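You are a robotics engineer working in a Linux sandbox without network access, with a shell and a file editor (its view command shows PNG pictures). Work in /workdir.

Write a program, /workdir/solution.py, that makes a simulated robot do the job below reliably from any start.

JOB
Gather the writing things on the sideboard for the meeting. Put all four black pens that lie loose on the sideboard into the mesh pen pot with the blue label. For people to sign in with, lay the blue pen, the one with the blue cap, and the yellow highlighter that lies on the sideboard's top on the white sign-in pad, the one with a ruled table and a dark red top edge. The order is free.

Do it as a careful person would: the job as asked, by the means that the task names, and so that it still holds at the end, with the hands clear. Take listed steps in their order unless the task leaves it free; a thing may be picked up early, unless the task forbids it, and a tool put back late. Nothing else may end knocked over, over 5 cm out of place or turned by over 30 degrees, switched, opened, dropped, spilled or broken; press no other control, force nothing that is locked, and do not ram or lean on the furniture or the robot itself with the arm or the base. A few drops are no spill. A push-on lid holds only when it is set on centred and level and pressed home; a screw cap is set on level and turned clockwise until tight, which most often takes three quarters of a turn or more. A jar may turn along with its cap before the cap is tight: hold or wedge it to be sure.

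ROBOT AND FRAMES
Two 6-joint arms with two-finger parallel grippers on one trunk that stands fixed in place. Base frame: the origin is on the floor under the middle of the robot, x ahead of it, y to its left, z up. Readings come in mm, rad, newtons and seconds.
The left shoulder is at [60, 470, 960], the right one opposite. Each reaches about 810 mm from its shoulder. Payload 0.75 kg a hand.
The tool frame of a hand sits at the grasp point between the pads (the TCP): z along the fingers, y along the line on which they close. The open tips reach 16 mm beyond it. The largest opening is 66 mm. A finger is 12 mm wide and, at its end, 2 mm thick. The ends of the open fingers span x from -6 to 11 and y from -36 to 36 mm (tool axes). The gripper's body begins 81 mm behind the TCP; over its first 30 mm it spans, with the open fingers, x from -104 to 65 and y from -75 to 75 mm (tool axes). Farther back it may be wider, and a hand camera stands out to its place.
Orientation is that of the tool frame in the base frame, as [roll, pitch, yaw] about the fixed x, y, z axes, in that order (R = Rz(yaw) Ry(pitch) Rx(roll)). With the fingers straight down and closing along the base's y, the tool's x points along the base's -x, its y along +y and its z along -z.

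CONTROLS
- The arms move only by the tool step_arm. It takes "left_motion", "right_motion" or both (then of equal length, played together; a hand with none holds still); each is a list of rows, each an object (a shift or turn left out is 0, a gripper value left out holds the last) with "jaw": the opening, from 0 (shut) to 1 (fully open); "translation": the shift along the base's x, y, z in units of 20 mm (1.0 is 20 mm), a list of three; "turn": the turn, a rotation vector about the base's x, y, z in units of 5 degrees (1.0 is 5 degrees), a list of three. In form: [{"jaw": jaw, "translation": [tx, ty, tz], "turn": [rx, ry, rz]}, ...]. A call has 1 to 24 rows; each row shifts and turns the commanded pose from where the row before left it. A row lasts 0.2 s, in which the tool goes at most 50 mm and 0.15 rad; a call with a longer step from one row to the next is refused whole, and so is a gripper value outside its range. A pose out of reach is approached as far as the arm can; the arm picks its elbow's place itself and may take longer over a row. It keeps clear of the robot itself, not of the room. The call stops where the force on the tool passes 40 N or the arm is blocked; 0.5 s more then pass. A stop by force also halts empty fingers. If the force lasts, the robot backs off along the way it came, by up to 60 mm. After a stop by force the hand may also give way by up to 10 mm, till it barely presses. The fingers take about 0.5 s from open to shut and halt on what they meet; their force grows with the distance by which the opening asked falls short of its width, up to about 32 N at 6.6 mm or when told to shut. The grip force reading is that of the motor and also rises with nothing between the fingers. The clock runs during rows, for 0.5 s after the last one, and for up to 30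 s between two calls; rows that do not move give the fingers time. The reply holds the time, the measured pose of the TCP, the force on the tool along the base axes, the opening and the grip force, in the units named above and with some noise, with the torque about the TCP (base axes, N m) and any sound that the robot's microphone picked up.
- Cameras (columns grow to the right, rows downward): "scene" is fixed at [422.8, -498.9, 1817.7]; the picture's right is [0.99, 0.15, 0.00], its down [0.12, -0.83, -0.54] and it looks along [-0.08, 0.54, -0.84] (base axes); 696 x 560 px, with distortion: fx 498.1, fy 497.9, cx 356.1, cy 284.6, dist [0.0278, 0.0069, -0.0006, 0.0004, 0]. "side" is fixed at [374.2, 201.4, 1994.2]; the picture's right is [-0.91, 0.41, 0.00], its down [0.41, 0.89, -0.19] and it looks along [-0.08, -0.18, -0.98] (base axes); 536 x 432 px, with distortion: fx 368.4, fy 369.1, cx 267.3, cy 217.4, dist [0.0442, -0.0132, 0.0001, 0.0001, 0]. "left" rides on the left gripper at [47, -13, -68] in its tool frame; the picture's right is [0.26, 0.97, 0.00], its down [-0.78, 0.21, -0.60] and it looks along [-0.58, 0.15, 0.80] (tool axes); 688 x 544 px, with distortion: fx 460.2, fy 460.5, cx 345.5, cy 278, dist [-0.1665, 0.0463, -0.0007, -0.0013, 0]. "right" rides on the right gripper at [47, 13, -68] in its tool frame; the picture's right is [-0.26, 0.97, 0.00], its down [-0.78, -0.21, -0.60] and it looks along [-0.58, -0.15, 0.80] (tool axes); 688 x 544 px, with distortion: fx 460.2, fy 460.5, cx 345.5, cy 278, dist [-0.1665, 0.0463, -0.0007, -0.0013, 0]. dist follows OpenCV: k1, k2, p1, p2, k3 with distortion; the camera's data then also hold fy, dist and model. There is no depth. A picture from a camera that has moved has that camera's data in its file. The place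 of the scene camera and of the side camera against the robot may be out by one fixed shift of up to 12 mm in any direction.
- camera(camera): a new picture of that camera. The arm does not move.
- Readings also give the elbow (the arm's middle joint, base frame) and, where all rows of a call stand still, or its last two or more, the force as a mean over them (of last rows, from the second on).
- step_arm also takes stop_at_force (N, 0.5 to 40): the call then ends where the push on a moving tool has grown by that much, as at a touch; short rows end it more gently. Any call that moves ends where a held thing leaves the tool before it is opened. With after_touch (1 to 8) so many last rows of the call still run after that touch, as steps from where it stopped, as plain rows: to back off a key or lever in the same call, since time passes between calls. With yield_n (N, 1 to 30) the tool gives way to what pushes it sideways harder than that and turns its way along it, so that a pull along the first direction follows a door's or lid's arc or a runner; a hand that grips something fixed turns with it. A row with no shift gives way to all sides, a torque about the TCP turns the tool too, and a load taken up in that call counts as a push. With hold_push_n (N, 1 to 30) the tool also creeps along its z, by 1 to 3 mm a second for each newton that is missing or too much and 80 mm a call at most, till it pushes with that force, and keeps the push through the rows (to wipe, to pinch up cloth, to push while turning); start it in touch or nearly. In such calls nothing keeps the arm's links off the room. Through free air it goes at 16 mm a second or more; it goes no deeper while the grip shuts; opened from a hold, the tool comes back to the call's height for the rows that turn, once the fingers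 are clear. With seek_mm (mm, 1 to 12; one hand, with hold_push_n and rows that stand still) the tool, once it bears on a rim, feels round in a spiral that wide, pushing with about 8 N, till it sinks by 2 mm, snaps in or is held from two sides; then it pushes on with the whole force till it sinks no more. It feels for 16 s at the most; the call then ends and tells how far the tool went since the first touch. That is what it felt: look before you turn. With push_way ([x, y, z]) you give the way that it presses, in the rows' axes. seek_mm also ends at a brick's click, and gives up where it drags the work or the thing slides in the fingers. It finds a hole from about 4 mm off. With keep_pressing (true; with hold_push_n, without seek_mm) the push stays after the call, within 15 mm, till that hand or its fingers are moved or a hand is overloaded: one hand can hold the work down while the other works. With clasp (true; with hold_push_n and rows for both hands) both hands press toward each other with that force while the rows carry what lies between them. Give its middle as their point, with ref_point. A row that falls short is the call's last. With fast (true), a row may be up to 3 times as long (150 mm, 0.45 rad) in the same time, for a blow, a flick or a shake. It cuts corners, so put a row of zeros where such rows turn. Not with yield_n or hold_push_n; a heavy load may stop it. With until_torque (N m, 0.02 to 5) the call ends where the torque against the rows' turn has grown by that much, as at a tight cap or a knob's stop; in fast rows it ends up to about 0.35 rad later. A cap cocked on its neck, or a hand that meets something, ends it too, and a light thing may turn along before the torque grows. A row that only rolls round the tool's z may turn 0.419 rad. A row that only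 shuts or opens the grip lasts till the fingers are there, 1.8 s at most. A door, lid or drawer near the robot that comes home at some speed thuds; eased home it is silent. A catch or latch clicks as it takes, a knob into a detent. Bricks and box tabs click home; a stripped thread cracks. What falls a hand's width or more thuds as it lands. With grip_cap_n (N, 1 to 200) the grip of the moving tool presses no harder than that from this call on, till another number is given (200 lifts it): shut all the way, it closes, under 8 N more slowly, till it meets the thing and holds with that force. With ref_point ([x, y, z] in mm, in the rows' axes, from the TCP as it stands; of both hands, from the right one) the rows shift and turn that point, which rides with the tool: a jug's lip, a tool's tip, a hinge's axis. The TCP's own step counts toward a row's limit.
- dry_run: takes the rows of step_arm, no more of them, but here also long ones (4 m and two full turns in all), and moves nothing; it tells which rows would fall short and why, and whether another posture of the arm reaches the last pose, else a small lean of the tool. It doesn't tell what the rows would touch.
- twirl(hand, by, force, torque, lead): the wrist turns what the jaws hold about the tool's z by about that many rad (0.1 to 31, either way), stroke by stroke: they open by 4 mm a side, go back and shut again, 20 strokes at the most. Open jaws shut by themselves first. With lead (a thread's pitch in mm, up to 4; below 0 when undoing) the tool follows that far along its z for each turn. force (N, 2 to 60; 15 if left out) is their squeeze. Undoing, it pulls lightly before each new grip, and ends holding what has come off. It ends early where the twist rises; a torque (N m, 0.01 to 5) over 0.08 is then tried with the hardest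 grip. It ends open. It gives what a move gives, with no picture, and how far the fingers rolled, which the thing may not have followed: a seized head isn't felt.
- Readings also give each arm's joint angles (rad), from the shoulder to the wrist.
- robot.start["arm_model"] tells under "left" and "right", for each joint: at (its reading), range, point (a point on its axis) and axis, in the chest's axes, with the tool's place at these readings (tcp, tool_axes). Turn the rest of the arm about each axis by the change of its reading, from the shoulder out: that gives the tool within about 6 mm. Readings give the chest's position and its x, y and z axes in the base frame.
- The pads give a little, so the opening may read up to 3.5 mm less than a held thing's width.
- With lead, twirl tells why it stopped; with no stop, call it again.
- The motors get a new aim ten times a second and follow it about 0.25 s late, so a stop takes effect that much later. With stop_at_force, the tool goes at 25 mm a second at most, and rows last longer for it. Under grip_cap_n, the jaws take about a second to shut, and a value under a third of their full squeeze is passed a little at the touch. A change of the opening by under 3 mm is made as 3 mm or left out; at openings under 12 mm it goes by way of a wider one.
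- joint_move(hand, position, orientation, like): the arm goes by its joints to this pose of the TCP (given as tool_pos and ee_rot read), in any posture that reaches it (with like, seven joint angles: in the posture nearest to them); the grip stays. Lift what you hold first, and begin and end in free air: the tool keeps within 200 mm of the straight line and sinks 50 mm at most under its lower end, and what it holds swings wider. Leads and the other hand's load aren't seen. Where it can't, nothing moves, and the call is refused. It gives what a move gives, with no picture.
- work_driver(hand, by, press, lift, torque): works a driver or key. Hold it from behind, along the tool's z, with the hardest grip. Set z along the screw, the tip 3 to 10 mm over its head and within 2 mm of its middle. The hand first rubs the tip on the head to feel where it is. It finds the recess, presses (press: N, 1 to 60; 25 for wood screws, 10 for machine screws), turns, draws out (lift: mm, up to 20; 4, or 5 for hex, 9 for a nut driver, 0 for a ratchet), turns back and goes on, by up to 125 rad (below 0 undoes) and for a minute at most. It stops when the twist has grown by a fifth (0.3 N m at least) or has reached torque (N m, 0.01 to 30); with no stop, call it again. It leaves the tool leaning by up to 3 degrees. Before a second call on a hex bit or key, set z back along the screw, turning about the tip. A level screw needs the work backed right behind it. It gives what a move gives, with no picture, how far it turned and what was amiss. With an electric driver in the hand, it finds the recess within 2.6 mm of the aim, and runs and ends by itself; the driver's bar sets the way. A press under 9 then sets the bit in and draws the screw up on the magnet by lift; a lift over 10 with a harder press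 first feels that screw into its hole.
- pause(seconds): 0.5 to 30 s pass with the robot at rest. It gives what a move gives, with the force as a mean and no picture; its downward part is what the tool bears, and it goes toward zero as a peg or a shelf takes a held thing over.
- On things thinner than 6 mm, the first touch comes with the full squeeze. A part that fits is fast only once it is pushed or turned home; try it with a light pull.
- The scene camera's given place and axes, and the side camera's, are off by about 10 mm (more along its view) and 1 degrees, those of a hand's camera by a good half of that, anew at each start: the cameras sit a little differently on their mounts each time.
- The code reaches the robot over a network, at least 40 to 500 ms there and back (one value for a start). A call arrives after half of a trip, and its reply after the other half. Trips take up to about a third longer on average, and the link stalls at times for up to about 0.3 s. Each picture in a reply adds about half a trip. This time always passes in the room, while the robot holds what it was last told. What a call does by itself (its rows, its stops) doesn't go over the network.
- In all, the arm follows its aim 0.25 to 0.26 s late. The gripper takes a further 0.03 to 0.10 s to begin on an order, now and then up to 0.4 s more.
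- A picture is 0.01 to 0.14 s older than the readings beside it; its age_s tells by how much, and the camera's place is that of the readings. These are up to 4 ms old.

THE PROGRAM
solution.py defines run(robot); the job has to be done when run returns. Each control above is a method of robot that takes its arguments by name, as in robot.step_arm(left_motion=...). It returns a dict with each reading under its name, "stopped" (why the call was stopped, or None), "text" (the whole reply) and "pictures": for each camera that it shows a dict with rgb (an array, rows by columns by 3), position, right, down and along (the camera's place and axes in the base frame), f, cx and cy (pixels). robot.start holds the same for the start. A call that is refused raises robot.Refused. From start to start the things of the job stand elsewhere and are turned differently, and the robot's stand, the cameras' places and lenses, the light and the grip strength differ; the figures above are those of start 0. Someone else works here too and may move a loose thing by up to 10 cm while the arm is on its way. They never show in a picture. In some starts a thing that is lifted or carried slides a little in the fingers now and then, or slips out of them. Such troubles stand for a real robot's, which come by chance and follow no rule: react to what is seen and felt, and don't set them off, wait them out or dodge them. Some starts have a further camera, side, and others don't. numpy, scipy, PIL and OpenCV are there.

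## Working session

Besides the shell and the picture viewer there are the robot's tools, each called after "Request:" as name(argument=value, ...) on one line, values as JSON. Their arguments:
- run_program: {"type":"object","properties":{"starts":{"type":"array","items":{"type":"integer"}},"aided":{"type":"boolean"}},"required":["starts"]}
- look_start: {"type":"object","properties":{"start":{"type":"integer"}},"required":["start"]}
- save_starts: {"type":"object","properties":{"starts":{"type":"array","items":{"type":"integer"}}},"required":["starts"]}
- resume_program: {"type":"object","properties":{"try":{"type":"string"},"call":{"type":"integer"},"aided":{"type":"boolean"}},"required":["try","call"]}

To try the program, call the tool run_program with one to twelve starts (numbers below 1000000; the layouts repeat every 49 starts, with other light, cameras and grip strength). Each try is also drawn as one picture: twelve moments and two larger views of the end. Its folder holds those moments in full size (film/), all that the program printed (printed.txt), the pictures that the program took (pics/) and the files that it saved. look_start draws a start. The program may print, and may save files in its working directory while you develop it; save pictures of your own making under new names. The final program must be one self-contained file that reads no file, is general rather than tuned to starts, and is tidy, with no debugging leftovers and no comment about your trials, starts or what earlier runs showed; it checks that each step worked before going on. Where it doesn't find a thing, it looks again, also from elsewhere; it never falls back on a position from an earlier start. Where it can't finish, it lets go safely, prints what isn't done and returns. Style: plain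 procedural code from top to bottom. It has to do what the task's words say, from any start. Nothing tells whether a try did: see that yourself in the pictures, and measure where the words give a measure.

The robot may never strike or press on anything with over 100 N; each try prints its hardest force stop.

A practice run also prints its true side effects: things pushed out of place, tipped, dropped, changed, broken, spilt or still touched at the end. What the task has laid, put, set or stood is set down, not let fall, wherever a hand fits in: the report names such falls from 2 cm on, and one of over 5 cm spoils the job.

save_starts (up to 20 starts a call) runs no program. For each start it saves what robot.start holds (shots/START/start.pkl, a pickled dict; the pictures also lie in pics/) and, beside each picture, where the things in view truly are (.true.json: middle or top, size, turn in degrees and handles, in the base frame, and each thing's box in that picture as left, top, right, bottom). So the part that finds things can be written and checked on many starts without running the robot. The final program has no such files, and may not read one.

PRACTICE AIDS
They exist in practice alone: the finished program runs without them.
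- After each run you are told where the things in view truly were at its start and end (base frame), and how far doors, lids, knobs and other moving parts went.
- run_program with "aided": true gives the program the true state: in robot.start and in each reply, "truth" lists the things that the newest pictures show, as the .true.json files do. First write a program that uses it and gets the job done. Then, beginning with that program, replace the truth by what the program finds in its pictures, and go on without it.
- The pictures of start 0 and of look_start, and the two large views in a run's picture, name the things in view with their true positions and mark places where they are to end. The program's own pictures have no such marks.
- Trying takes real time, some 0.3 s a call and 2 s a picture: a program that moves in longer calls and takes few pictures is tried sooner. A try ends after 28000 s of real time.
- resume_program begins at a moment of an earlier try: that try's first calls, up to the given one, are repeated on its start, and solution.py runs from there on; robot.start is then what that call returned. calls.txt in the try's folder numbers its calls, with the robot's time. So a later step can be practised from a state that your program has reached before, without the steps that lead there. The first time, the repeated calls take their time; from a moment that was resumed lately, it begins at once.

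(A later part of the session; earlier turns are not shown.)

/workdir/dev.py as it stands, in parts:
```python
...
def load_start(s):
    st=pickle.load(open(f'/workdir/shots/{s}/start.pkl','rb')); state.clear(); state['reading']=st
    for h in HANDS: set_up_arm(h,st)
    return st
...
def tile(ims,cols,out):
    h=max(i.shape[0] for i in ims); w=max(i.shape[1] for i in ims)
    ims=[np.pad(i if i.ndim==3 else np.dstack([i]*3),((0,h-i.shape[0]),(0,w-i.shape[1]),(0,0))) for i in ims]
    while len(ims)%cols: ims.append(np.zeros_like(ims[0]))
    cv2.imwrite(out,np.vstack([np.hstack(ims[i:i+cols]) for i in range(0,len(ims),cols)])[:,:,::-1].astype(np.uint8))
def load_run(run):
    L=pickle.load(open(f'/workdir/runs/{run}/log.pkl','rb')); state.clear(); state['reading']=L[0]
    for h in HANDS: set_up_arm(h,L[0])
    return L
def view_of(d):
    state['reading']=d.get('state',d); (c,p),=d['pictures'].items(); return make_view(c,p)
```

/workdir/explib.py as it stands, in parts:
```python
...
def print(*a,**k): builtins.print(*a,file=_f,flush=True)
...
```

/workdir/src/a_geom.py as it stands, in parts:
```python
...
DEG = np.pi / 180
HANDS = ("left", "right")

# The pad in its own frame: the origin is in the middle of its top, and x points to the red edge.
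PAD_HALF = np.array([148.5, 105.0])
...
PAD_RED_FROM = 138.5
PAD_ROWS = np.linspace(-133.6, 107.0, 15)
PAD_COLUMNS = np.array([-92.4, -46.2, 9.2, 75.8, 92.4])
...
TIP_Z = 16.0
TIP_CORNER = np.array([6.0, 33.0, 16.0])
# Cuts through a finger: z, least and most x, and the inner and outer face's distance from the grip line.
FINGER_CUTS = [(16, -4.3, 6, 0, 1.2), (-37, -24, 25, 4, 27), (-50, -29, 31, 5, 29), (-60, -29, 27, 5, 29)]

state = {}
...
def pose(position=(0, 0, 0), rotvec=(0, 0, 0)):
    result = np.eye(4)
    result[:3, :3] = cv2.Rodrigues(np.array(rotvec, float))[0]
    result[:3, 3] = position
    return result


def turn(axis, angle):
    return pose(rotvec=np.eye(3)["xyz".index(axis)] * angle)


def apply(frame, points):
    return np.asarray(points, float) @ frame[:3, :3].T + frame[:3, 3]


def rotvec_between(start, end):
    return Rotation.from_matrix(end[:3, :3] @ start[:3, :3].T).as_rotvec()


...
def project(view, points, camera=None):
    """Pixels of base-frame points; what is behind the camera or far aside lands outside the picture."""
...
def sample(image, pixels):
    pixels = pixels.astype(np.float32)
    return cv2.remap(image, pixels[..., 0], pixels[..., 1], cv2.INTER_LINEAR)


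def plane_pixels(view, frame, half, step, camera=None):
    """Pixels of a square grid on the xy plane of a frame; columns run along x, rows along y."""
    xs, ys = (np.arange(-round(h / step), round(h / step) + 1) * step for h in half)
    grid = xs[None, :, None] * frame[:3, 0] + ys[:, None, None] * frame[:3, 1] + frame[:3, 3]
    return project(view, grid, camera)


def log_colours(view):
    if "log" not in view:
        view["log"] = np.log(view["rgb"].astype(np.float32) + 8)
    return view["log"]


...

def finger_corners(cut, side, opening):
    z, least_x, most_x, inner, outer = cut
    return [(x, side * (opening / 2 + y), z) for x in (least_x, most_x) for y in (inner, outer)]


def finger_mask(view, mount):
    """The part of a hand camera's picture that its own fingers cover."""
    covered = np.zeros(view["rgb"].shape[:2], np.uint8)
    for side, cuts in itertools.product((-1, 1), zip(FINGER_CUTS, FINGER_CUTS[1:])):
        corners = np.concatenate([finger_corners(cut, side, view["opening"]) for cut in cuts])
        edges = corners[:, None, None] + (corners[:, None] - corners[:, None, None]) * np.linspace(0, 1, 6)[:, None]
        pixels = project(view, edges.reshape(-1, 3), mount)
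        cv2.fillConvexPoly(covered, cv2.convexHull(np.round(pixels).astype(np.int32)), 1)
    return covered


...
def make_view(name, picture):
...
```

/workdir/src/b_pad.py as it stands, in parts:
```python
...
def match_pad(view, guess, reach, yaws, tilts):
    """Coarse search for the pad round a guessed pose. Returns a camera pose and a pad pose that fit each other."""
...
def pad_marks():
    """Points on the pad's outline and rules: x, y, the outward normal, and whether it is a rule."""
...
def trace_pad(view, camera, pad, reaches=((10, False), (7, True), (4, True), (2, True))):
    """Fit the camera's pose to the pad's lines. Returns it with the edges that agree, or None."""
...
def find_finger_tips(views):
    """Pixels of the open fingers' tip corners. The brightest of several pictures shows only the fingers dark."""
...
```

View /workdir/v/a.png

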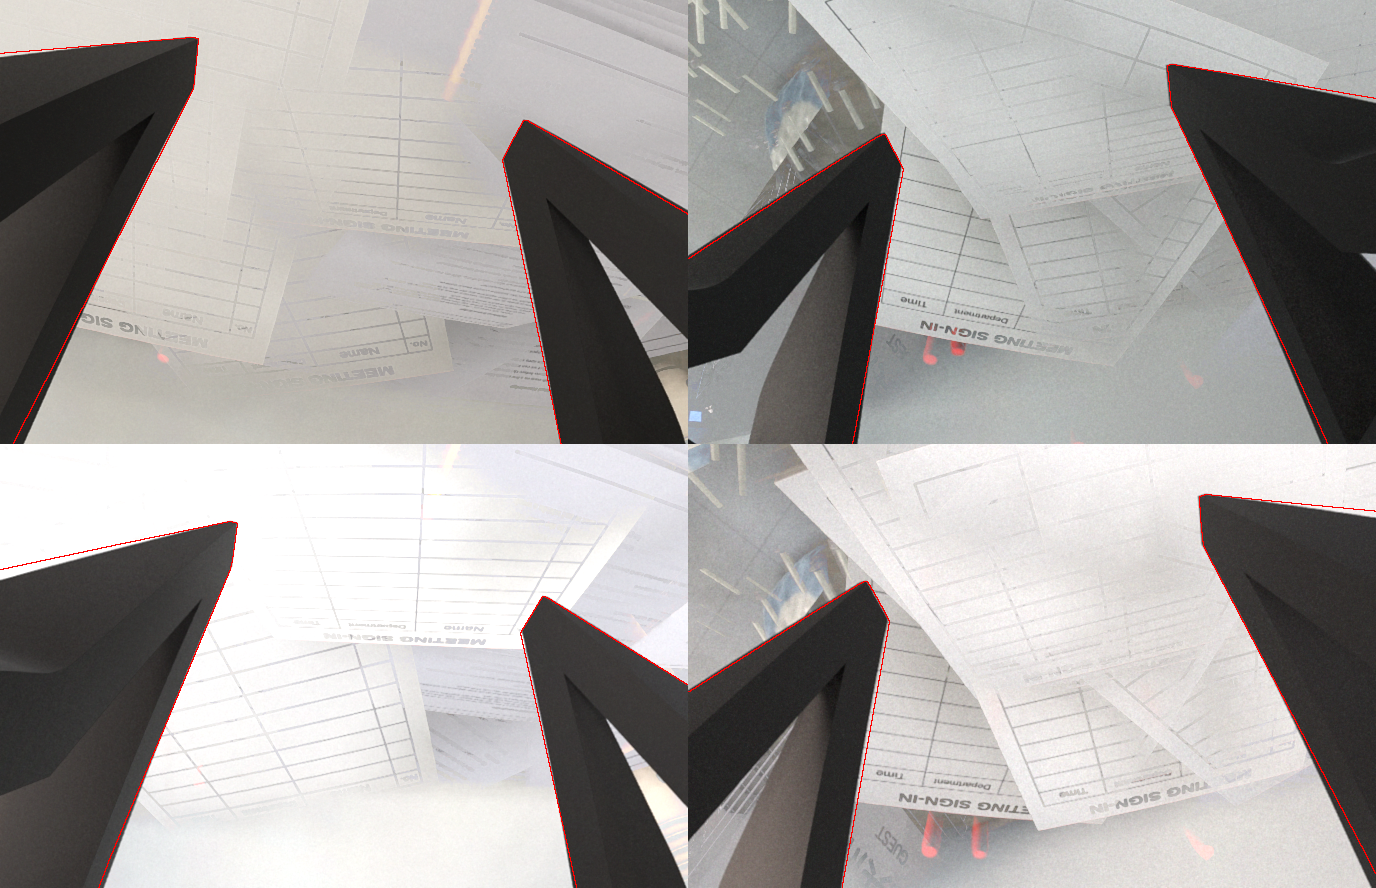

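```bash
cd /workdir; python - <<'E'
s=open('src/a_geom.py').read()
s=s.replace('''# Cuts through a finger: z, least and most x, and the inner and outer face's distance from the grip line.
FINGER_CUTS = [(16, -4.3, 6, 0, 1.2), (-37, -24, 25, 4, 27), (-50, -29, 31, 5, 29), (-60, -29, 27, 5, 29)]
''','''# The corners of three cuts through the left finger of a shut hand.
FINGER_CUTS = np.array([[(-4.3, 0, 16), (6, 0, 16), (-4.3, 1.2, 16), (6, 1.2, 16)],
                        [(-23, 5, -37), (19.5, 5, -37), (-14, 32, -37), (14, 32, -37)],
                        [(-28, 7, -60), (25, 7, -60), (-14, 35, -60), (14, 35, -60)]])
''')
a=s.index('def finger_corners'); b=s.index('def finger_mask')
s=s[:a]+'''def finger_pieces(opening):
    """Points that span the convex pieces of both fingers."""
    for side, first in itertools.product((-1, 1), range(len(FINGER_CUTS) - 1)):
        corners = (FINGER_CUTS[first:first + 2].reshape(-1, 3) + (0, opening / 2, 0)) * (1, side, 1)
        yield np.linspace(corners[:, None], corners[None], 6).reshape(-1, 3)


'''+s[b:]
a=s.index('    for side, cuts in itertools'); b=s.index('        cv2.fillConvexPoly')
s=s[:a]+'''    for points in finger_pieces(view["opening"]):
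        pixels = project(view, points, mount)
'''+s[b:]
open('src/a_geom.py','w').write(s)
E
cat > t16.py <<'E'
from dev import *
bad=0
for s in range(40):
    st=load_start(s); out=[]
    for h in HANDS:
        v=make_view(h,st['pictures'][h]); tips=find_finger_tips([v]); m0=state[h]['mount']
        if tips is None: out.append(None); continue
        f=least_squares(lambda x:np.r_[(project(v,[TIP_CORNER*(1,-1,1),TIP_CORNER],m0@pose(x[:3],x[3:]))-tips).ravel(),x[:3]/5,x[3:]/0.01],np.zeros(6))
        out.append(np.r_[f.x[:3],f.x[3:]/DEG,f.cost].round(1))
    print(s,*out)
E
python t16.py
cat > t17.py <<'E'
from dev import *
tilts=[np.array(t)*DEG for t in itertools.product((-5,0,5),repeat=2)]
for run in ('004_start17','004_start0','004_start7'):
  L=load_run(run); pad=pose((510,-21,908))
  for h in HANDS:
    for d in L:
      if d.get('pictures') and d['tag'].startswith(h) and 'state' in d:
        v=view_of(d); t=time.time()
        cam,p=match_pad(v,pad,70,np.arange(-9,10,3)*DEG,tilts); t1=time.time()
        r=trace_pad(v,cam,p)
        if r is None: print(run,d['tag'],'none'); continue
        c=pad@np.linalg.inv(p)@r[0]
        print(run,d['tag'],r[2:],c[:3,3]-v['pose'][:3,3],rotvec_between(v['pose'],c)/DEG,round(t1-t,2),round(time.time()-t1,2))
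E
python t17.py
```

```text
0 [-9.8 -2.7  2.5  0.1 -0.3  0.   2.3] [ -9.4   9.4 -19.8  -0.3   0.1  -1.7  17.3]
1 [ 4.   3.1  5.9 -0.1  0.2 -0.3  1.4] [ 0.3 -2.8 -0.   0.1 -0.1  0.5  0.6]
2 [-11.5   7.1 -38.8   0.    0.2  -1.   37. ] [ 3.9  1.1  9.   0.  -0.   0.5  2.5]
3 [ 0.1  0.4 -2.4  0.   0.  -0.1  0.1] [  0.3   7.3 -37.1   0.2  -0.7   2.5  43.1]
4 [ -0.2   2.5 -10.6   0.    0.1  -0.4   2.7] [-4.7  4.7 23.4  0.3 -1.6  5.  58.3]
5 [-3.2 -0.  -0.1  0.  -0.1 -0.1  0.2] [  0.7   5.7 -10.4  -0.2   0.1  -0.6   3.6]
6 [-0.8  4.1  0.3 -0.   0.1 -0.5  0.8] [-4.6 -0.7  1.2 -0.1  0.1 -1.1  2.7]
7 [  9.5  -5.2 -28.4   1.9   1.6 -12.8 362.5] [ -5.5  12.7 -31.3  -1.1   1.9  -8.7 188.4]
8 [ -1.4   2.9 -19.    0.1   0.2  -0.9   9.1] [-2.8 -4.2 -0.4  0.1 -0.1 -0.   0.5]
9 [-0.2 -2.1  8.2  0.1  0.  -0.3  1.6] [ 6.  -6.1 19.9  0.7 -0.6  4.7 49.2]
10 [ 2.1  0.3 -6.6  0.   0.1 -0.1  1. ] [-1.9  0.8  5.8  0.  -0.1  0.4  1.1]
11 [ 3.3 -1.   7.4  0.   0.1 -0.4  1.6] [ -8.4   1.7 -13.8   1.8  -2.8  14.7 436.5]
12 [ 2.9  6.2  6.  -0.1  0.1 -0.1  1.7] [ -6.2  10.9 -29.9  -0.5   0.6  -3.6  48.9]
13 [ 2.8 -6.2  7.4  0.2  0.2 -0.8  3.1] [-7.7  4.5  5.4 -0.1 -0.3  0.4  2.5]
14 [ -0.9   3.2  -3.5  -1.3  -2.8  11.5 262.4] [ 4.2 -0.4 -1.3  0.   0.1 -0.   0.4]
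15 [-0.2 -2.   6.8  0.1  0.  -0.4  1.3] [-11.1  19.5 -51.8  -0.7   0.8  -4.7 117.7]
16 [ 2.2  1.4 -6.7 -0.   0.1 -0.   1. ] [ -8.5  16.  -32.9  -1.3   2.4 -10.2 256.1]
17 [-1.9  2.8  6.4 -0.1 -0.  -0.2  1.1] [ -5.3  13.4 -34.9  -1.1   1.8  -8.3 179.5]
18 [ 1.5  2.5 -1.9  0.1  0.4 -1.7  5.6] [ -1.9  14.9 -34.4  -0.5   0.5  -2.5  42.4]
19 [ 1.7 -3.7 -1.8  0.1  0.  -0.   0.4] [ -9.3   8.7 -15.9  -0.3   0.1  -1.6  13.5]
20 [ 1.7 -0.  16.   0.1  0.4 -1.6  9.9] [-13.4  13.3 -30.7  -0.8   1.1  -5.9 102. ]
21 [-6.1 -2.2  0.4  0.2  0.  -0.9  2.4] [ -5.4  10.4 -19.9  -1.    1.7  -7.9 141.5]
22 [-3.3 -1.  -9.   0.  -0.1  0.2  2. ] [ -9.3   3.6 -18.7  -0.5   0.5  -4.3  46.7]
23 [-13.4   8.9 -17.8   0.3   1.   -4.3  50.7] [ 2.8  5.1 -1.  -0.1  0.1 -0.3  0.9]
24 [-3.3  3.3  2.3 -0.1 -0.2  0.6  1.2] [-5.4  1.5 14.9 -0.  -0.3  0.6  5.8]
25 [  1.6  -2.5 -13.5   0.1   0.1   0.1   3.9] [ -6.4   0.   -3.9   1.2  -1.8   9.5 175.5]
26 [-8.6 -0.3 11.2  0.1 -0.1 -0.7  4.9] [ -1.    9.1 -23.7  -0.8   1.4  -6.2  95.3]
27 [ -8.3  12.9 -25.9   0.1   0.9  -3.3  42.9] [  0.7   3.2 -11.7  -0.   -0.1   0.3   3.1]
28 [-10.7   7.5  -0.1  -0.3  -0.8   2.   12.1] [ 5.1  2.1 -3.9  0.  -0.   0.6  1.6]
29 [ 6.5  8.9 -1.1 -0.5 -0.7  3.  20.6] [-15.4   0.7  -1.8   0.3  -0.8   2.6  18.2]
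30 [ 2.5  0.6 11.  -0.   0.1 -0.1  2.6] [ -2.3   6.6 -23.   -0.1  -0.1  -0.3  11.9]
31 [-7.9  2.8  5.7  0.1  0.3 -2.   9.1] [ 2.1  1.6 10.  -0.1  0.1 -0.1  2.2]
32 [-2.9  2.3 -4.7 -0.3 -0.5  2.1  9.6] [ 7.   2.1  4.3 -0.2  0.5 -1.2  4.4]
33 [ 1.4  3.2  4.  -0.3 -0.4  1.7  6.1] [-2.2  8.1 -1.  -0.2 -0.  -0.2  1.6]
34 [  1.8   3.  -11.5  -0.    0.    0.2   3. ] [-13.1   1.6 -26.    0.1  -0.4   0.7  18.7]
35 [ 4.9  2.6  2.6 -0.2 -0.1  0.9  2.2] [7.8 0.4 3.6 0.  0.1 0.5 1.9]
36 [-0.5 -1.4  0.5 -0.  -0.1  0.4  0.4] [ 1.9 -1.5 -8.7  0.4 -0.5  2.9 17.9]
37 [-4.6  3.   1.  -0.  -0.1 -0.2  0.7] [-3.6  6.2 18.1 -0.2  0.1 -0.4  8.1]
38 [-1.2  2.2 -5.6  0.   0.1 -0.6  1.4] [-1.1 -5.5 12.3 -0.2  0.4 -2.4 13.8]
39 [-3.  -2.2  7.4  0.2  0.2 -1.7  6.5] [ 0.6  2.6  3.1 -0.1  0.  -0.   0.3]
004_start17 left0 none
004_start17 left1 none
004_start17 left2 (np.int64(162), np.int64(302)) [-38.57  10.15  -7.54] [-1.66 -1.29  0.34] 0.08 0.09
004_start17 left3 (np.int64(457), np.int64(487)) [8.08 4.4  1.87] [-0.79  3.44  0.7 ] 0.08 0.09
004_start17 left4 (np.int64(108), np.int64(117)) [9.48 9.55 0.77] [-0.98  3.49  0.83] 0.08 0.1
004_start17 left5 (np.int64(159), np.int64(382)) [-37.84  13.24 -10.22] [-2.2  -1.26  0.23] 0.08 0.1
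004_start17 left6 (np.int64(155), np.int64(348)) [-63.75  14.73 -12.97] [-1.92 -1.3   0.87] 0.08 0.09
004_start17 left7 (np.int64(102), np.int64(124)) [-24.95  -5.6   -9.24] [6.52 0.3  3.54] 0.08 0.08
004_start17 left8 (np.int64(410), np.int64(471)) [-6.47  4.8   2.69] [-0.63  3.72  2.15] 0.08 0.09
004_start17 left9 none
004_start17 right0 (np.int64(72), np.int64(133)) [-68.05  13.59   2.86] [-2.51 -6.06  0.43] 0.08 0.09
004_start17 right1 (np.int64(143), np.int64(307)) [-61.28   1.86 -14.46] [-0.29 -7.39  1.92] 0.08 0.09
004_start17 right2 none
004_start17 right3 (np.int64(227), np.int64(497)) [13.85 -1.47 11.32] [0.02 1.13 1.72] 0.09 0.09
004_start17 right4 (np.int64(268), np.int64(283)) [-5.45  6.93  6.87] [-0.58 -0.5   1.43] 0.09 0.08
004_start17 right7 none
004_start17 right8 none
004_start17 right9 none
004_start17 right10 none
004_start17 right11 none
004_start17 right12 none
004_start17 right13 none
004_start17 right14 (np.int64(295), np.int64(323)) [-1.48 -5.59  6.75] [-0.69  0.07  1.74] 0.09 0.1
004_start17 right15 none
004_start17 right16 none
004_start17 right17 (np.int64(66), np.int64(119)) [-56.57  19.39 -17.88] [-0.55 -7.79 -2.95] 0.09 0.09
004_start0 left0 none
004_start0 left1 none
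004_start0 left2 (np.int64(145), np.int64(295)) [-65.2   -2.04 -25.08] [ 1.81 -8.2   0.52] 0.08 0.09
004_start0 left3 (np.int64(459), np.int64(485)) [-2.71 -8.26 -8.43] [ 3.79 -1.43  1.04] 0.08 0.09
004_start0 left4 none
004_start0 left5 none
004_start0 left6 none
004_start0 left7 none
004_start0 left8 (np.int64(409), np.int64(461)) [ 2.32 -8.56 -7.21] [ 2.91 -1.98  0.71] 0.09 0.08
004_start0 left9 none
004_start0 right0 (np.int64(74), np.int64(159)) [-59.79  14.88  -3.82] [ 0.88 -4.17 -0.71] 0.08 0.08
004_start0 right1 (np.int64(180), np.int64(310)) [-29.21  -3.01 -17.07] [ 4.54 -2.4   0.55] 0.08 0.08
004_start0 right2 none
004_start0 right3 none
004_start0 right4 (np.int64(263), np.int64(274)) [-0.75 -2.86 -0.46] [3.92 2.67 0.43] 0.08 0.1
004_start0 right7 (np.int64(401), np.int64(435)) [-0.02 -1.82 -2.14] [3.26 2.46 0.91] 0.09 0.09
004_start0 right8 (np.int64(344), np.int64(464)) [17.34 -2.28 -4.49] [ 2.36  3.5  -0.3 ] 0.09 0.09
004_start0 right9 none
004_start0 right10 none
004_start0 right11 none
004_start0 right12 none
004_start0 right13 none
004_start0 right14 none
004_start0 right15 none
004_start0 right16 (np.int64(149), np.int64(202)) [-32.38  -3.19  -1.85] [4.64 2.3  0.4 ] 0.09 0.09
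004_start0 right17 (np.int64(70), np.int64(150)) [-60.17  32.38   0.29] [-0.17 -6.55 -3.15] 0.08 0.08
004_start7 left0 none
004_start7 left1 (np.int64(67), np.int64(119)) [-62.47  -8.49  -6.86] [ 0.8  -5.49 -0.02] 0.08 0.08
004_start7 left2 (np.int64(308), np.int64(337)) [-8.5  -0.62  0.53] [-1.02 -0.2  -1.18] 0.08 0.08
004_start7 left3 (np.int64(455), np.int64(505)) [-6.93  3.09  0.4 ] [-0.85  0.06 -1.17] 0.09 0.08
004_start7 left4 (np.int64(149), np.int64(165)) [-7.51 -2.77 -0.77] [-1.43 -0.64 -1.18] 0.09 0.09
004_start7 left5 (np.int64(357), np.int64(389)) [-8.25  0.12 -1.26] [-0.99 -0.3  -1.47] 0.09 0.08
004_start7 left6 (np.int64(367), np.int64(415)) [-8.6  -0.65 -3.27] [-0.4   0.02 -1.52] 0.09 0.09
004_start7 left7 (np.int64(195), np.int64(211)) [-7.95 -0.82 -4.11] [-0.44 -0.2  -1.55] 0.08 0.08
004_start7 left8 (np.int64(415), np.int64(466)) [-7.6   2.11 -2.84] [-0.34 -0.1  -1.53] 0.09 0.09
004_start7 left9 none
004_start7 right0 none
004_start7 right1 (np.int64(163), np.int64(329)) [-57.96  -2.34 -28.67] [-0.53 -8.51  7.03] 0.08 0.09
004_start7 right2 (np.int64(463), np.int64(497)) [-5.05  0.72  2.22] [-0.34 -0.39  6.75] 0.08 0.08
004_start7 right3 none
004_start7 right4 (np.int64(295), np.int64(312)) [-5.7  3.2  2.3] [-0.25 -0.27  6.63] 0.08 0.09
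004_start7 right7 (np.int64(250), np.int64(466)) [-24.2    0.08   0.67] [-2.65 -0.97  6.5 ] 0.08 0.09
004_start7 right8 (np.int64(434), np.int64(512)) [-5.9   0.98  0.72] [-3.57 -0.61  6.05] 0.08 0.09
004_start7 right9 none
004_start7 right10 none
004_start7 right11 none
004_start7 right12 none
004_start7 right13 none
004_start7 right14 (np.int64(304), np.int64(335)) [ 2.77 -1.49  1.49] [-0.67 -1.76  6.71] 0.09 0.09
004_start7 right15 none
004_start7 right16 none
004_start7 right17 none
```

```bash
cd /workdir; cat > t17.py <<'E'
from dev import *
tilts=[np.array(t)*DEG for t in itertools.product((-5,0,5),repeat=2)]
ims=[]
def draw(v,cam,p,im,col):
    m=pad_marks(); px=project(v,apply(p,np.c_[m[:,:2],np.zeros(len(m))]),cam)
    for (x,y),k in zip(px,m[:,4]):
        if k==0: cv2.circle(im,(int(x),int(y)),2,col,-1)
for run,tags in (('004_start17',['left2','left5','right1','right2','right3','right7']),('004_start0',['left4','left5','right2'])):
  L=load_run(run); pad=pose((510,-21,908))
  for d in L:
      if d.get('pictures') and d['tag'] in tags and 'state' in d:
        v=view_of(d)
        cam,p=match_pad(v,pad,70,np.arange(-9,10,3)*DEG,tilts)
        im=v['rgb'].copy(); draw(v,v['pose'],pad,im,(0,255,0)); draw(v,cam,p,im,(255,0,0))
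        ims.append(cv2.resize(im,None,fx=0.7,fy=0.7,interpolation=cv2.INTER_AREA))
tile(ims,3,'v/a.png')
E
python t17.py
```

```text
(no output)
```

View /workdir/v/a.png

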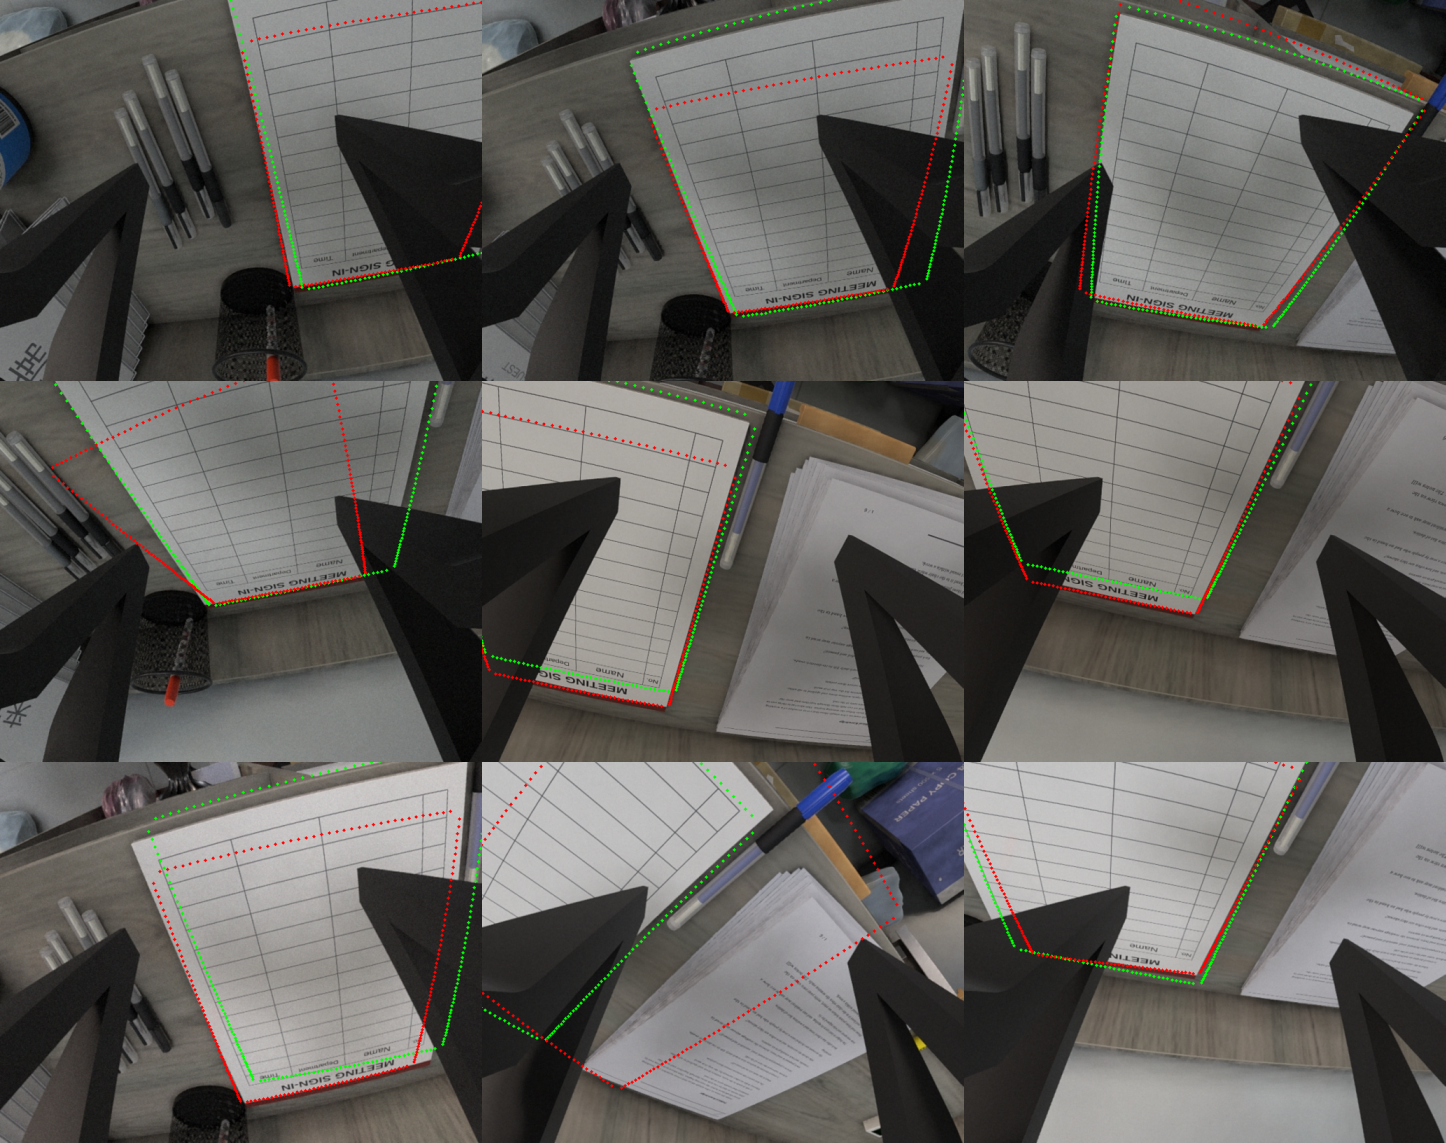

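```bash
cd /workdir; cat > src/b_pad.py <<'E'
# ---------------------------------------------------------------- the pad and the calibration

def plain_light(view):
    """The picture's brightness without thin dark lines."""
    return cv2.morphologyEx(log_colours(view)[..., 1], cv2.MORPH_CLOSE, np.ones((5, 5)))


def match_pad(view):
    """Search a room camera's picture for a white sheet of the pad's size with a red edge."""
    step, reach, guess = 3.0, 450, pose(WORK_MIDDLE)
    colours = log_colours(view)
    red = cv2.blur(colours[..., 0] - np.maximum(colours[..., 1], colours[..., 2]), (3, 3))
    layers = np.dstack([plain_light(view), np.clip(red - np.median(red) - 0.1, 0, 0.3), view["free"]])
    flat = sample(layers, plane_pixels(view, guess, [reach + 190] * 2, step))
    long_side, short_side = (2 * PAD_HALF / step).astype(int)
    front, back, side = (int(round(v / step)) for v in (PAD_HALF[0], PAD_RED_FROM, PAD_HALF[1]))
    middle = flat.shape[0] // 2
    border = middle - int(reach / step)
    best = (-np.inf, guess)
    for yaw in np.arange(-180, 180, 4.0):
        light, red, free = cv2.split(cv2.warpAffine(flat, cv2.getRotationMatrix2D((middle, middle), yaw, 1), flat.shape[:2]))
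        free = cv2.erode(free, np.ones((5, 5))) > 0.99
        light = cv2.GaussianBlur(light, (0, 0), 1.0)
        across = cv2.blur(np.clip(cv2.Sobel(light, -1, 1, 0) / 8, -0.12, 0.12) * free, (1, short_side))
        along = cv2.blur(np.clip(cv2.Sobel(light, -1, 0, 1) / 8, -0.12, 0.12) * free, (long_side, 1))
        strip = cv2.blur(red * free, (3, short_side))
        score = (np.roll(across, front, 1) - np.roll(across, -back, 1) + np.roll(strip, -back - 2, 1)
                 + np.roll(along, side, 0) - np.roll(along, -side, 0))
        _, top, _, cell = cv2.minMaxLoc(score[border:-border, border:-border])
        if top > best[0]:
            best = (top, guess @ turn("z", yaw * DEG) @ pose((*(np.array(cell) + border - middle) * step, 0)))
    return best[1]


def pad_marks(rules):
    """Points on the pad's outline and rules, their outward normals, and which of them are on rules."""
    marks = []
    for y in np.arange(-98, 99, 5.0):
        marks += [(-PAD_HALF[0], y, -1, 0, 0), (PAD_RED_FROM, y, 1, 0, 0)]
    for x in np.arange(-142, 134, 5.0):
        marks += [(x, -PAD_HALF[1], 0, -1, 0), (x, PAD_HALF[1], 0, 1, 0)]
    if rules:
        marks += [(x, y, 1, 0, 1) for x in PAD_ROWS for y in np.arange(-86, 87, 9.0) if abs(y - PAD_COLUMNS).min() > 3]
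        marks += [(x + dx, y, 0, 1, 1) for y in PAD_COLUMNS for x in PAD_ROWS[:-2] for dx in (4.5, 8.6, 12.7)]
    marks = np.array(marks)
    zero = np.zeros(len(marks))
    return np.c_[marks[:, :2], zero], np.c_[marks[:, 2:4], zero], marks[:, 4:] > 0


def catch_pad(view, pad):
    """Try many camera poses round the expected one, and keep the one that fits the pad's outline best."""
    random = np.random.default_rng(0)
    spread = np.array([12.0] * 3 + [3 * DEG] * 3)
    layers = np.dstack([cv2.GaussianBlur(plain_light(view), (0, 0), 1.5), view["free"]])
    points, normals, _ = (values[::3] for values in pad_marks(False))
    best = np.zeros((1, 6))
    for count, width, scatter in ((8000, 9, 1.0), (4000, 6, 0.4), (3000, 4, 0.2), (3000, 2.5, 0.1), (2000, 1.5, 0.05)):
        trials = best[random.integers(len(best), size=count)] + scatter * spread * random.normal(size=(count, 6))
        axes = Rotation.from_rotvec(trials[:, 3:]).as_matrix()
        inside, outside = (
            sample(layers, project(view, (apply(np.linalg.inv(view["pose"]) @ pad, points + side * width * normals)
                                          - trials[:, None, :3]) @ axes, np.eye(4))) for side in (-1, 1))
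        seen = np.minimum(inside[..., 1], outside[..., 1]) > 0.99
        score = np.where(seen, np.clip((inside - outside)[..., 0] / 0.2, 0, 1), 0.4).sum(1)
        best = trials[np.argsort(0.3 * ((trials / spread) ** 2).sum(1) - score)[:40]]
    return view["pose"] @ pose(best[0, :3], best[0, 3:])


def find_edges(view, camera, pad, reach, rules):
    """Search across the pad's expected lines. Returns what is found, and how many of the marks are in sight."""
    points, normals, on_rule = pad_marks(rules)
    pixels = project(view, apply(pad, points), camera)
    along = project(view, apply(pad, points + np.cross((0, 0, 1), normals)), camera) - pixels
    along /= np.linalg.norm(along, axis=1, keepdims=True) + 1e-9
    across = along[:, ::-1] * (1, -1)
    scale = ((project(view, apply(pad, points + normals), camera) - pixels) * across).sum(1, keepdims=True)
    across *= np.sign(scale)
    offsets = np.arange(-40, 40.1, 0.5)
    lines = pixels[:, None] + offsets[:, None] * across[:, None]
    light = log_colours(view)[..., 1] if rules else plain_light(view)
    profile = np.mean([sample(light, lines + t * along[:, None]) for t in range(-3, 4)], axis=0)
    response = np.where(on_rule, 25 * ndimage.gaussian_filter1d(profile, 2, order=2),
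                        -5 * ndimage.gaussian_filter1d(profile, 2, order=1))
    free = ndimage.minimum_filter1d(sample(view["free"], lines), 17) > 0.99
    response *= free & (abs(offsets) <= np.clip(reach * abs(scale), 1.5, 36))
    rows, peak = np.arange(len(points)), np.clip(response.argmax(1), 1, len(offsets) - 2)
    before, top, after = (response[rows, peak + k] for k in (-1, 0, 1))
    found = (top > 0.07) & (before > 0) & (after > 0)
    offset = offsets[peak] + 0.25 * (before - after) / np.minimum(before - 2 * top + after, -1e-9)
    edges = apply(pad, points[found]), (pixels + offset[:, None] * across)[found], across[found]
    return edges, free[:, len(offsets) // 2].sum()


def trace_pad(view, camera, pad):
    """Fit a camera's pose to the pad's lines. Returns it with its covariance and the share of lines that agree."""
    spread = np.array([20.0] * 3 + [3 * DEG] * 3)

    def misfit(x):
        points, pixels, across = edges
        return np.r_[((project(view, points, camera @ pose(x[:3], x[3:])) - pixels) * across).sum(1), x / spread]

    for reach, rules in ((7, False), (5, True), (3, True), (2, True)):
        edges, in_sight = find_edges(view, camera, pad, reach, rules)
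        if len(edges[0]) < 25:
            return camera, np.diag(spread ** 2), 0.0
        fit = least_squares(misfit, np.zeros(6), x_scale=spread, loss="soft_l1", f_scale=reach / 6, max_nfev=15)
        camera = camera @ pose(fit.x[:3], fit.x[3:])
    return camera, np.linalg.inv(fit.jac.T @ fit.jac), (abs(fit.fun[:-6]) < 0.8).sum() / max(in_sight, 100)


def find_finger_tips(views):
    """Pixels of the open fingers' tip corners. The brightest of several pictures shows only the fingers dark."""
    light = np.max([cv2.GaussianBlur(log_colours(view)[..., 1], (0, 0), 0.8) for view in views], axis=0)
    mount = state[views[0]["hand"]]["mount"]
    shape = finger_mask(views[0], mount).astype(np.float32)
    outline = cv2.GaussianBlur(shape, (0, 0), 6) - cv2.GaussianBlur(shape, (0, 0), 1.5)
    tips, zoom, half, reach = [], 4, 10, 80
    for corner, side in zip(TIP_CORNERS, (-1, 1)):
        x, y = project(views[0], corner, mount).astype(int)
        around = light[y - 20 - reach:y + 55 + reach, x - 40 - reach:x + 40 + reach]
        match = cv2.matchTemplate(around, outline[y - 20:y + 55, x - 40:x + 40], cv2.TM_CCOEFF)
        x, y = np.array(cv2.minMaxLoc(match)[3]) - reach + (x, y)
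        patch = cv2.resize(np.exp(light[y - half:y + half, x - half:x + half]), None, fx=zoom, fy=zoom)
        dark = np.uint8(patch <= np.percentile(patch, (5, 50)).mean())
        rows, columns = np.nonzero(cv2.morphologyEx(dark, cv2.MORPH_OPEN, np.ones((5, 5))))
        if not len(rows):
            return None
        tip = np.argmin(rows + side * columns)
        tips.append((np.array([columns[tip], rows[tip]]) + 0.5) / zoom - 0.5 + (x - half, y - half))
    return np.array(tips)


E
python - <<'E'
s=open('/workdir/src/a_geom.py').read()
s=s.replace("TIP_CORNER = np.array([6.0, 33.0, 16.0])","TIP_CORNERS = np.array([[6.0, -33.0, 16.0], [6.0, 33.0, 16.0]])")
s=s.replace('HANDS = ("left", "right")\n','HANDS = ("left", "right")\nWORK_MIDDLE = (550, 0, 900)\n')
s=s.replace('''def plane_pixels(view, frame, half, step, camera=None):''','''def plane_pixels(view, frame, half, step):''').replace("    return project(view, grid, camera)","    return project(view, grid)")
open('/workdir/src/a_geom.py','w').write(s)
E
cat > t17.py <<'E'
from dev import *
for run in ('004_start17','004_start0','004_start7'):
  L=load_run(run); pad=pose((510,-21,908))
  for h in HANDS:
    for d in L:
      if d.get('pictures') and d['tag'].startswith(h) and 'state' in d:
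        v=view_of(d); t=time.time()
        cam=catch_pad(v,pad); t1=time.time()
        c,cov,sh=trace_pad(v,cam,pad)
        print(run,d['tag'],'%.2f'%sh,c[:3,3]-v['pose'][:3,3],rotvec_between(v['pose'],c)/DEG,np.sqrt(np.diag(cov))[:3],round(t1-t,2))
E
python t17.py
```

```text
004_start17 left0 0.00 [ 0.19 -0.03  0.04] [-0.01  0.07  0.06] [20. 20. 20.] 0.32
004_start17 left1 0.50 [4.41 0.86 1.52] [-0.13  2.91  1.17] [ 7.75 12.8  10.08] 0.26
004_start17 left2 0.97 [9.25 6.92 2.04] [-0.87  3.55  0.69] [0.7  0.33 0.36] 0.26
004_start17 left3 0.94 [8.08 4.4  1.87] [-0.79  3.44  0.7 ] [0.3  0.35 0.28] 0.25
004_start17 left4 0.92 [9.46 9.56 0.76] [-0.98  3.49  0.83] [1.3  1.92 1.09] 0.27
004_start17 left5 0.95 [10.44  6.79  1.48] [-0.93  3.73  1.37] [0.51 0.32 0.25] 0.24
004_start17 left6 0.94 [11.62  6.33  1.91] [-0.53  3.62  2.65] [0.37 0.26 0.31] 0.25
004_start17 left7 0.77 [15.53 -1.52  2.95] [3.83 3.14 3.37] [1.04 0.87 1.05] 0.24
004_start17 left8 0.91 [10.73  4.86  2.7 ] [-0.64  3.72  2.14] [0.29 0.13 0.1 ] 0.28
004_start17 left9 0.00 [-1.16  2.19  2.37] [-0.13 -0.23  0.19] [20. 20. 20.] 0.24
004_start17 right0 0.62 [-8.99 -9.45  1.43] [2.83 2.45 2.44] [2.04 2.59 1.93] 0.26
004_start17 right1 0.96 [-6.56  1.96  7.39] [-0.01 -0.28  1.65] [0.78 0.58 0.39] 0.27
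004_start17 right2 0.88 [-7.19  2.62  6.54] [-0.32 -0.41  1.57] [0.44 0.2  0.18] 0.26
004_start17 right3 0.87 [-6.53 -0.6   7.23] [-0.17 -0.03  1.61] [0.35 0.34 0.23] 0.24
004_start17 right4 0.95 [-5.45  6.92  6.87] [-0.58 -0.5   1.43] [0.8  0.36 0.37] 0.28
004_start17 right7 0.92 [-9.47  3.39  3.96] [-0.7  -0.32  1.41] [0.41 0.2  0.13] 0.28
004_start17 right8 0.86 [-10.28   3.34   3.24] [-0.93 -0.69  1.64] [0.32 0.15 0.14] 0.28
004_start17 right9 0.17 [-30.57  36.46  15.11] [-12.7   -3.5    2.57] [0.89 1.19 0.74] 0.27
004_start17 right10 0.00 [-2.54  4.53  4.11] [0.42 0.02 0.11] [20. 20. 20.] 0.27
004_start17 right11 0.00 [1.72 0.18 8.14] [ 0.51 -1.7  -0.01] [20. 20. 20.] 0.29
004_start17 right12 0.00 [0.21 3.25 8.65] [ 0.58 -1.8  -0.91] [20. 20. 20.] 0.29
004_start17 right13 0.73 [-2.15 -3.25 -8.79] [ 1.03 -1.03  1.87] [2.47 1.27 0.74] 0.27
004_start17 right14 0.98 [-1.37 -5.72  6.73] [-0.66  0.09  1.75] [0.49 0.63 0.27] 0.28
004_start17 right15 0.00 [0.53 1.89 0.37] [ 0.68 -0.17  0.28] [20. 20. 20.] 0.28
004_start17 right16 0.00 [ 4.43  0.98 -0.72] [0.26 1.92 2.17] [20. 20. 20.] 0.29
004_start17 right17 0.63 [ 29.27 -18.35 -26.72] [5.61 2.22 3.15] [2.3  6.31 3.68] 0.29
004_start0 left0 0.00 [ 0.19 -0.03  0.04] [-0.01  0.07  0.06] [20. 20. 20.] 0.3
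004_start0 left1 0.00 [3.14 3.04 3.18] [ 0.56 -1.7   3.4 ] [20. 20. 20.] 0.28
004_start0 left2 0.93 [  2.96 -10.52  -9.51] [ 3.81 -1.6   1.23] [0.71 0.46 0.38] 0.29
004_start0 left3 0.94 [-2.71 -8.26 -8.43] [ 3.79 -1.43  1.04] [0.29 0.34 0.25] 0.28
004_start0 left4 0.39 [-10.7   22.22  -9.32] [-5.56 -7.16  0.3 ] [3.18 5.26 1.92] 0.28
004_start0 left5 0.94 [ 4.79 -9.61 -7.79] [ 3.24 -1.95  1.33] [0.51 0.36 0.28] 0.28
004_start0 left6 0.88 [ 7.39 -9.04 -6.51] [ 2.71 -2.68  0.77] [0.33 0.22 0.23] 0.32
004_start0 left7 0.66 [ 13.68 -14.43  -6.41] [ 6.42 -2.72 -0.03] [0.46 0.51 0.58] 0.28
004_start0 left8 0.89 [ 2.32 -8.56 -7.21] [ 2.91 -1.98  0.71] [0.29 0.14 0.11] 0.3
004_start0 left9 0.00 [-0.34  2.8   0.28] [0.7  0.05 0.24] [20. 20. 20.] 0.32
004_start0 right0 0.95 [-0.46 -4.07 -4.15] [5.21 1.3  0.48] [1.2  1.28 0.95] 0.3
004_start0 right1 0.97 [-0.11 -2.97 -1.97] [4.58 2.02 0.34] [0.71 0.5  0.36] 0.35
004_start0 right2 0.93 [-0.32 -3.02 -1.99] [4.01 2.38 0.59] [0.4  0.18 0.16] 0.32
004_start0 right3 0.92 [ 0.59 -2.12 -3.92] [4.23 2.31 0.68] [0.33 0.29 0.18] 0.29
004_start0 right4 0.95 [-0.75 -2.87 -0.46] [3.92 2.67 0.43] [0.7  0.32 0.33] 0.32
004_start0 right7 0.92 [-0.02 -1.82 -2.14] [3.26 2.46 0.91] [0.4  0.18 0.13] 0.26
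004_start0 right8 0.85 [-0.24 -2.39 -4.47] [ 2.4   3.47 -0.31] [0.31 0.15 0.15] 0.27
004_start0 right9 0.95 [-1.56 -2.66 -3.31] [ 2.85  3.45 -0.81] [0.41 0.4  0.46] 0.28
004_start0 right10 0.35 [ 0.76 14.81 -9.14] [-0.14 -1.62 -4.51] [0.84 1.06 1.53] 0.3
004_start0 right11 0.00 [-1.63 -6.61  8.66] [-0.12 -1.51 -2.14] [20. 20. 20.] 0.25
004_start0 right12 0.00 [ 1.19 -2.61 -0.27] [ 0.32 -0.73 -1.22] [20. 20. 20.] 0.26
004_start0 right13 0.60 [ 4.2   2.08 -3.82] [3.91 1.07 0.42] [2.56 2.67 1.97] 0.24
004_start0 right14 0.94 [-1.13  1.8  -5.53] [4.93 1.   0.32] [0.41 0.54 0.24] 0.25
004_start0 right15 0.00 [-1.03  7.07  2.38] [1.94 0.26 0.44] [20. 20. 20.] 0.28
004_start0 right16 0.97 [ 2.11 -3.04 -1.22] [4.61 2.41 0.36] [0.8  1.21 0.66] 0.27
004_start0 right17 0.90 [-1.89 -0.14 -6.09] [4.82 0.96 1.01] [2.3  3.23 2.99] 0.23
004_start7 left0 0.00 [ 0.19 -0.03  0.04] [-0.01  0.07  0.06] [20. 20. 20.] 0.2
004_start7 left1 0.98 [-8.51 -1.02 -1.49] [-0.89 -0.51 -1.1 ] [1.42 1.44 1.23] 0.22
004_start7 left2 0.91 [-8.5  -0.62  0.53] [-1.02 -0.2  -1.18] [0.62 0.31 0.31] 0.2
004_start7 left3 0.90 [-6.93  3.09  0.4 ] [-0.85  0.06 -1.17] [0.32 0.38 0.35] 0.21
004_start7 left4 0.87 [ 9.38 -2.9  -1.09] [-1.37 -0.76 -1.22] [0.98 1.15 0.53] 0.22
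004_start7 left5 0.92 [-8.25  0.11 -1.26] [-0.98 -0.3  -1.47] [0.47 0.28 0.21] 0.22
004_start7 left6 0.89 [-8.6  -0.65 -3.27] [-0.4   0.02 -1.52] [0.34 0.21 0.2 ] 0.2
004_start7 left7 0.76 [-1.27 -0.84 -3.23] [-0.35  0.17 -1.6 ] [0.33 0.32 0.42] 0.24
004_start7 left8 0.89 [-7.61  2.11 -2.85] [-0.35 -0.1  -1.53] [0.29 0.14 0.1 ] 0.21
004_start7 left9 0.00 [-1.92 -1.38  2.82] [-0.63 -0.68  0.02] [20. 20. 20.] 0.2
004_start7 right0 0.99 [-3.47 -2.3   0.24] [ 0.17 -0.49  6.86] [1.51 1.37 0.94] 0.2
004_start7 right1 0.96 [-4.3  -0.76  2.13] [-0.3  -0.42  6.88] [0.67 0.5  0.32] 0.19
004_start7 right2 0.93 [-5.05  0.72  2.22] [-0.34 -0.39  6.75] [0.4  0.24 0.19] 0.2
004_start7 right3 0.94 [-2.63 -1.67  2.69] [-0.48 -0.29  6.81] [0.4  0.35 0.2 ] 0.2
004_start7 right4 0.95 [-5.7   3.2   2.29] [-0.25 -0.27  6.63] [0.67 0.3  0.31] 0.2
004_start7 right7 0.92 [-5.69  0.21  1.63] [-2.6  -0.53  6.4 ] [0.42 0.2  0.13] 0.19
004_start7 right8 0.85 [-5.9   0.98  0.72] [-3.57 -0.61  6.05] [0.32 0.15 0.14] 0.2
004_start7 right9 0.94 [-6.02 -0.11  1.85] [-3.23 -0.4   6.48] [0.3  0.48 0.32] 0.21
004_start7 right10 0.00 [-0.74 -0.76  0.21] [ 0.44 -1.31  2.85] [20. 20. 20.] 0.2
004_start7 right11 0.00 [-5.42 -3.    7.83] [ 0.18 -4.54  0.29] [20. 20. 20.] 0.2
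004_start7 right12 0.00 [ 3.43 -2.55 10.44] [ 0.87 -2.7   0.14] [20. 20. 20.] 0.19
004_start7 right13 0.78 [  5.18  -5.59 -15.2 ] [ 1.56 -0.94  7.12] [2.56 1.42 0.8 ] 0.19
004_start7 right14 0.97 [ 2.93 -1.84  1.37] [-0.59 -1.73  6.73] [0.41 0.54 0.26] 0.2
004_start7 right15 0.00 [-0.08 -1.79  9.77] [ 0.3  -3.81  2.87] [20. 20. 20.] 0.21
004_start7 right16 0.98 [-3.26 -0.44  2.46] [-0.32 -0.2   6.88] [0.8  1.19 0.58] 0.2
004_start7 right17 0.56 [4.14 1.44 3.72] [-0.85 -0.49  6.59] [ 7.03  8.07 14.91] 0.2
```

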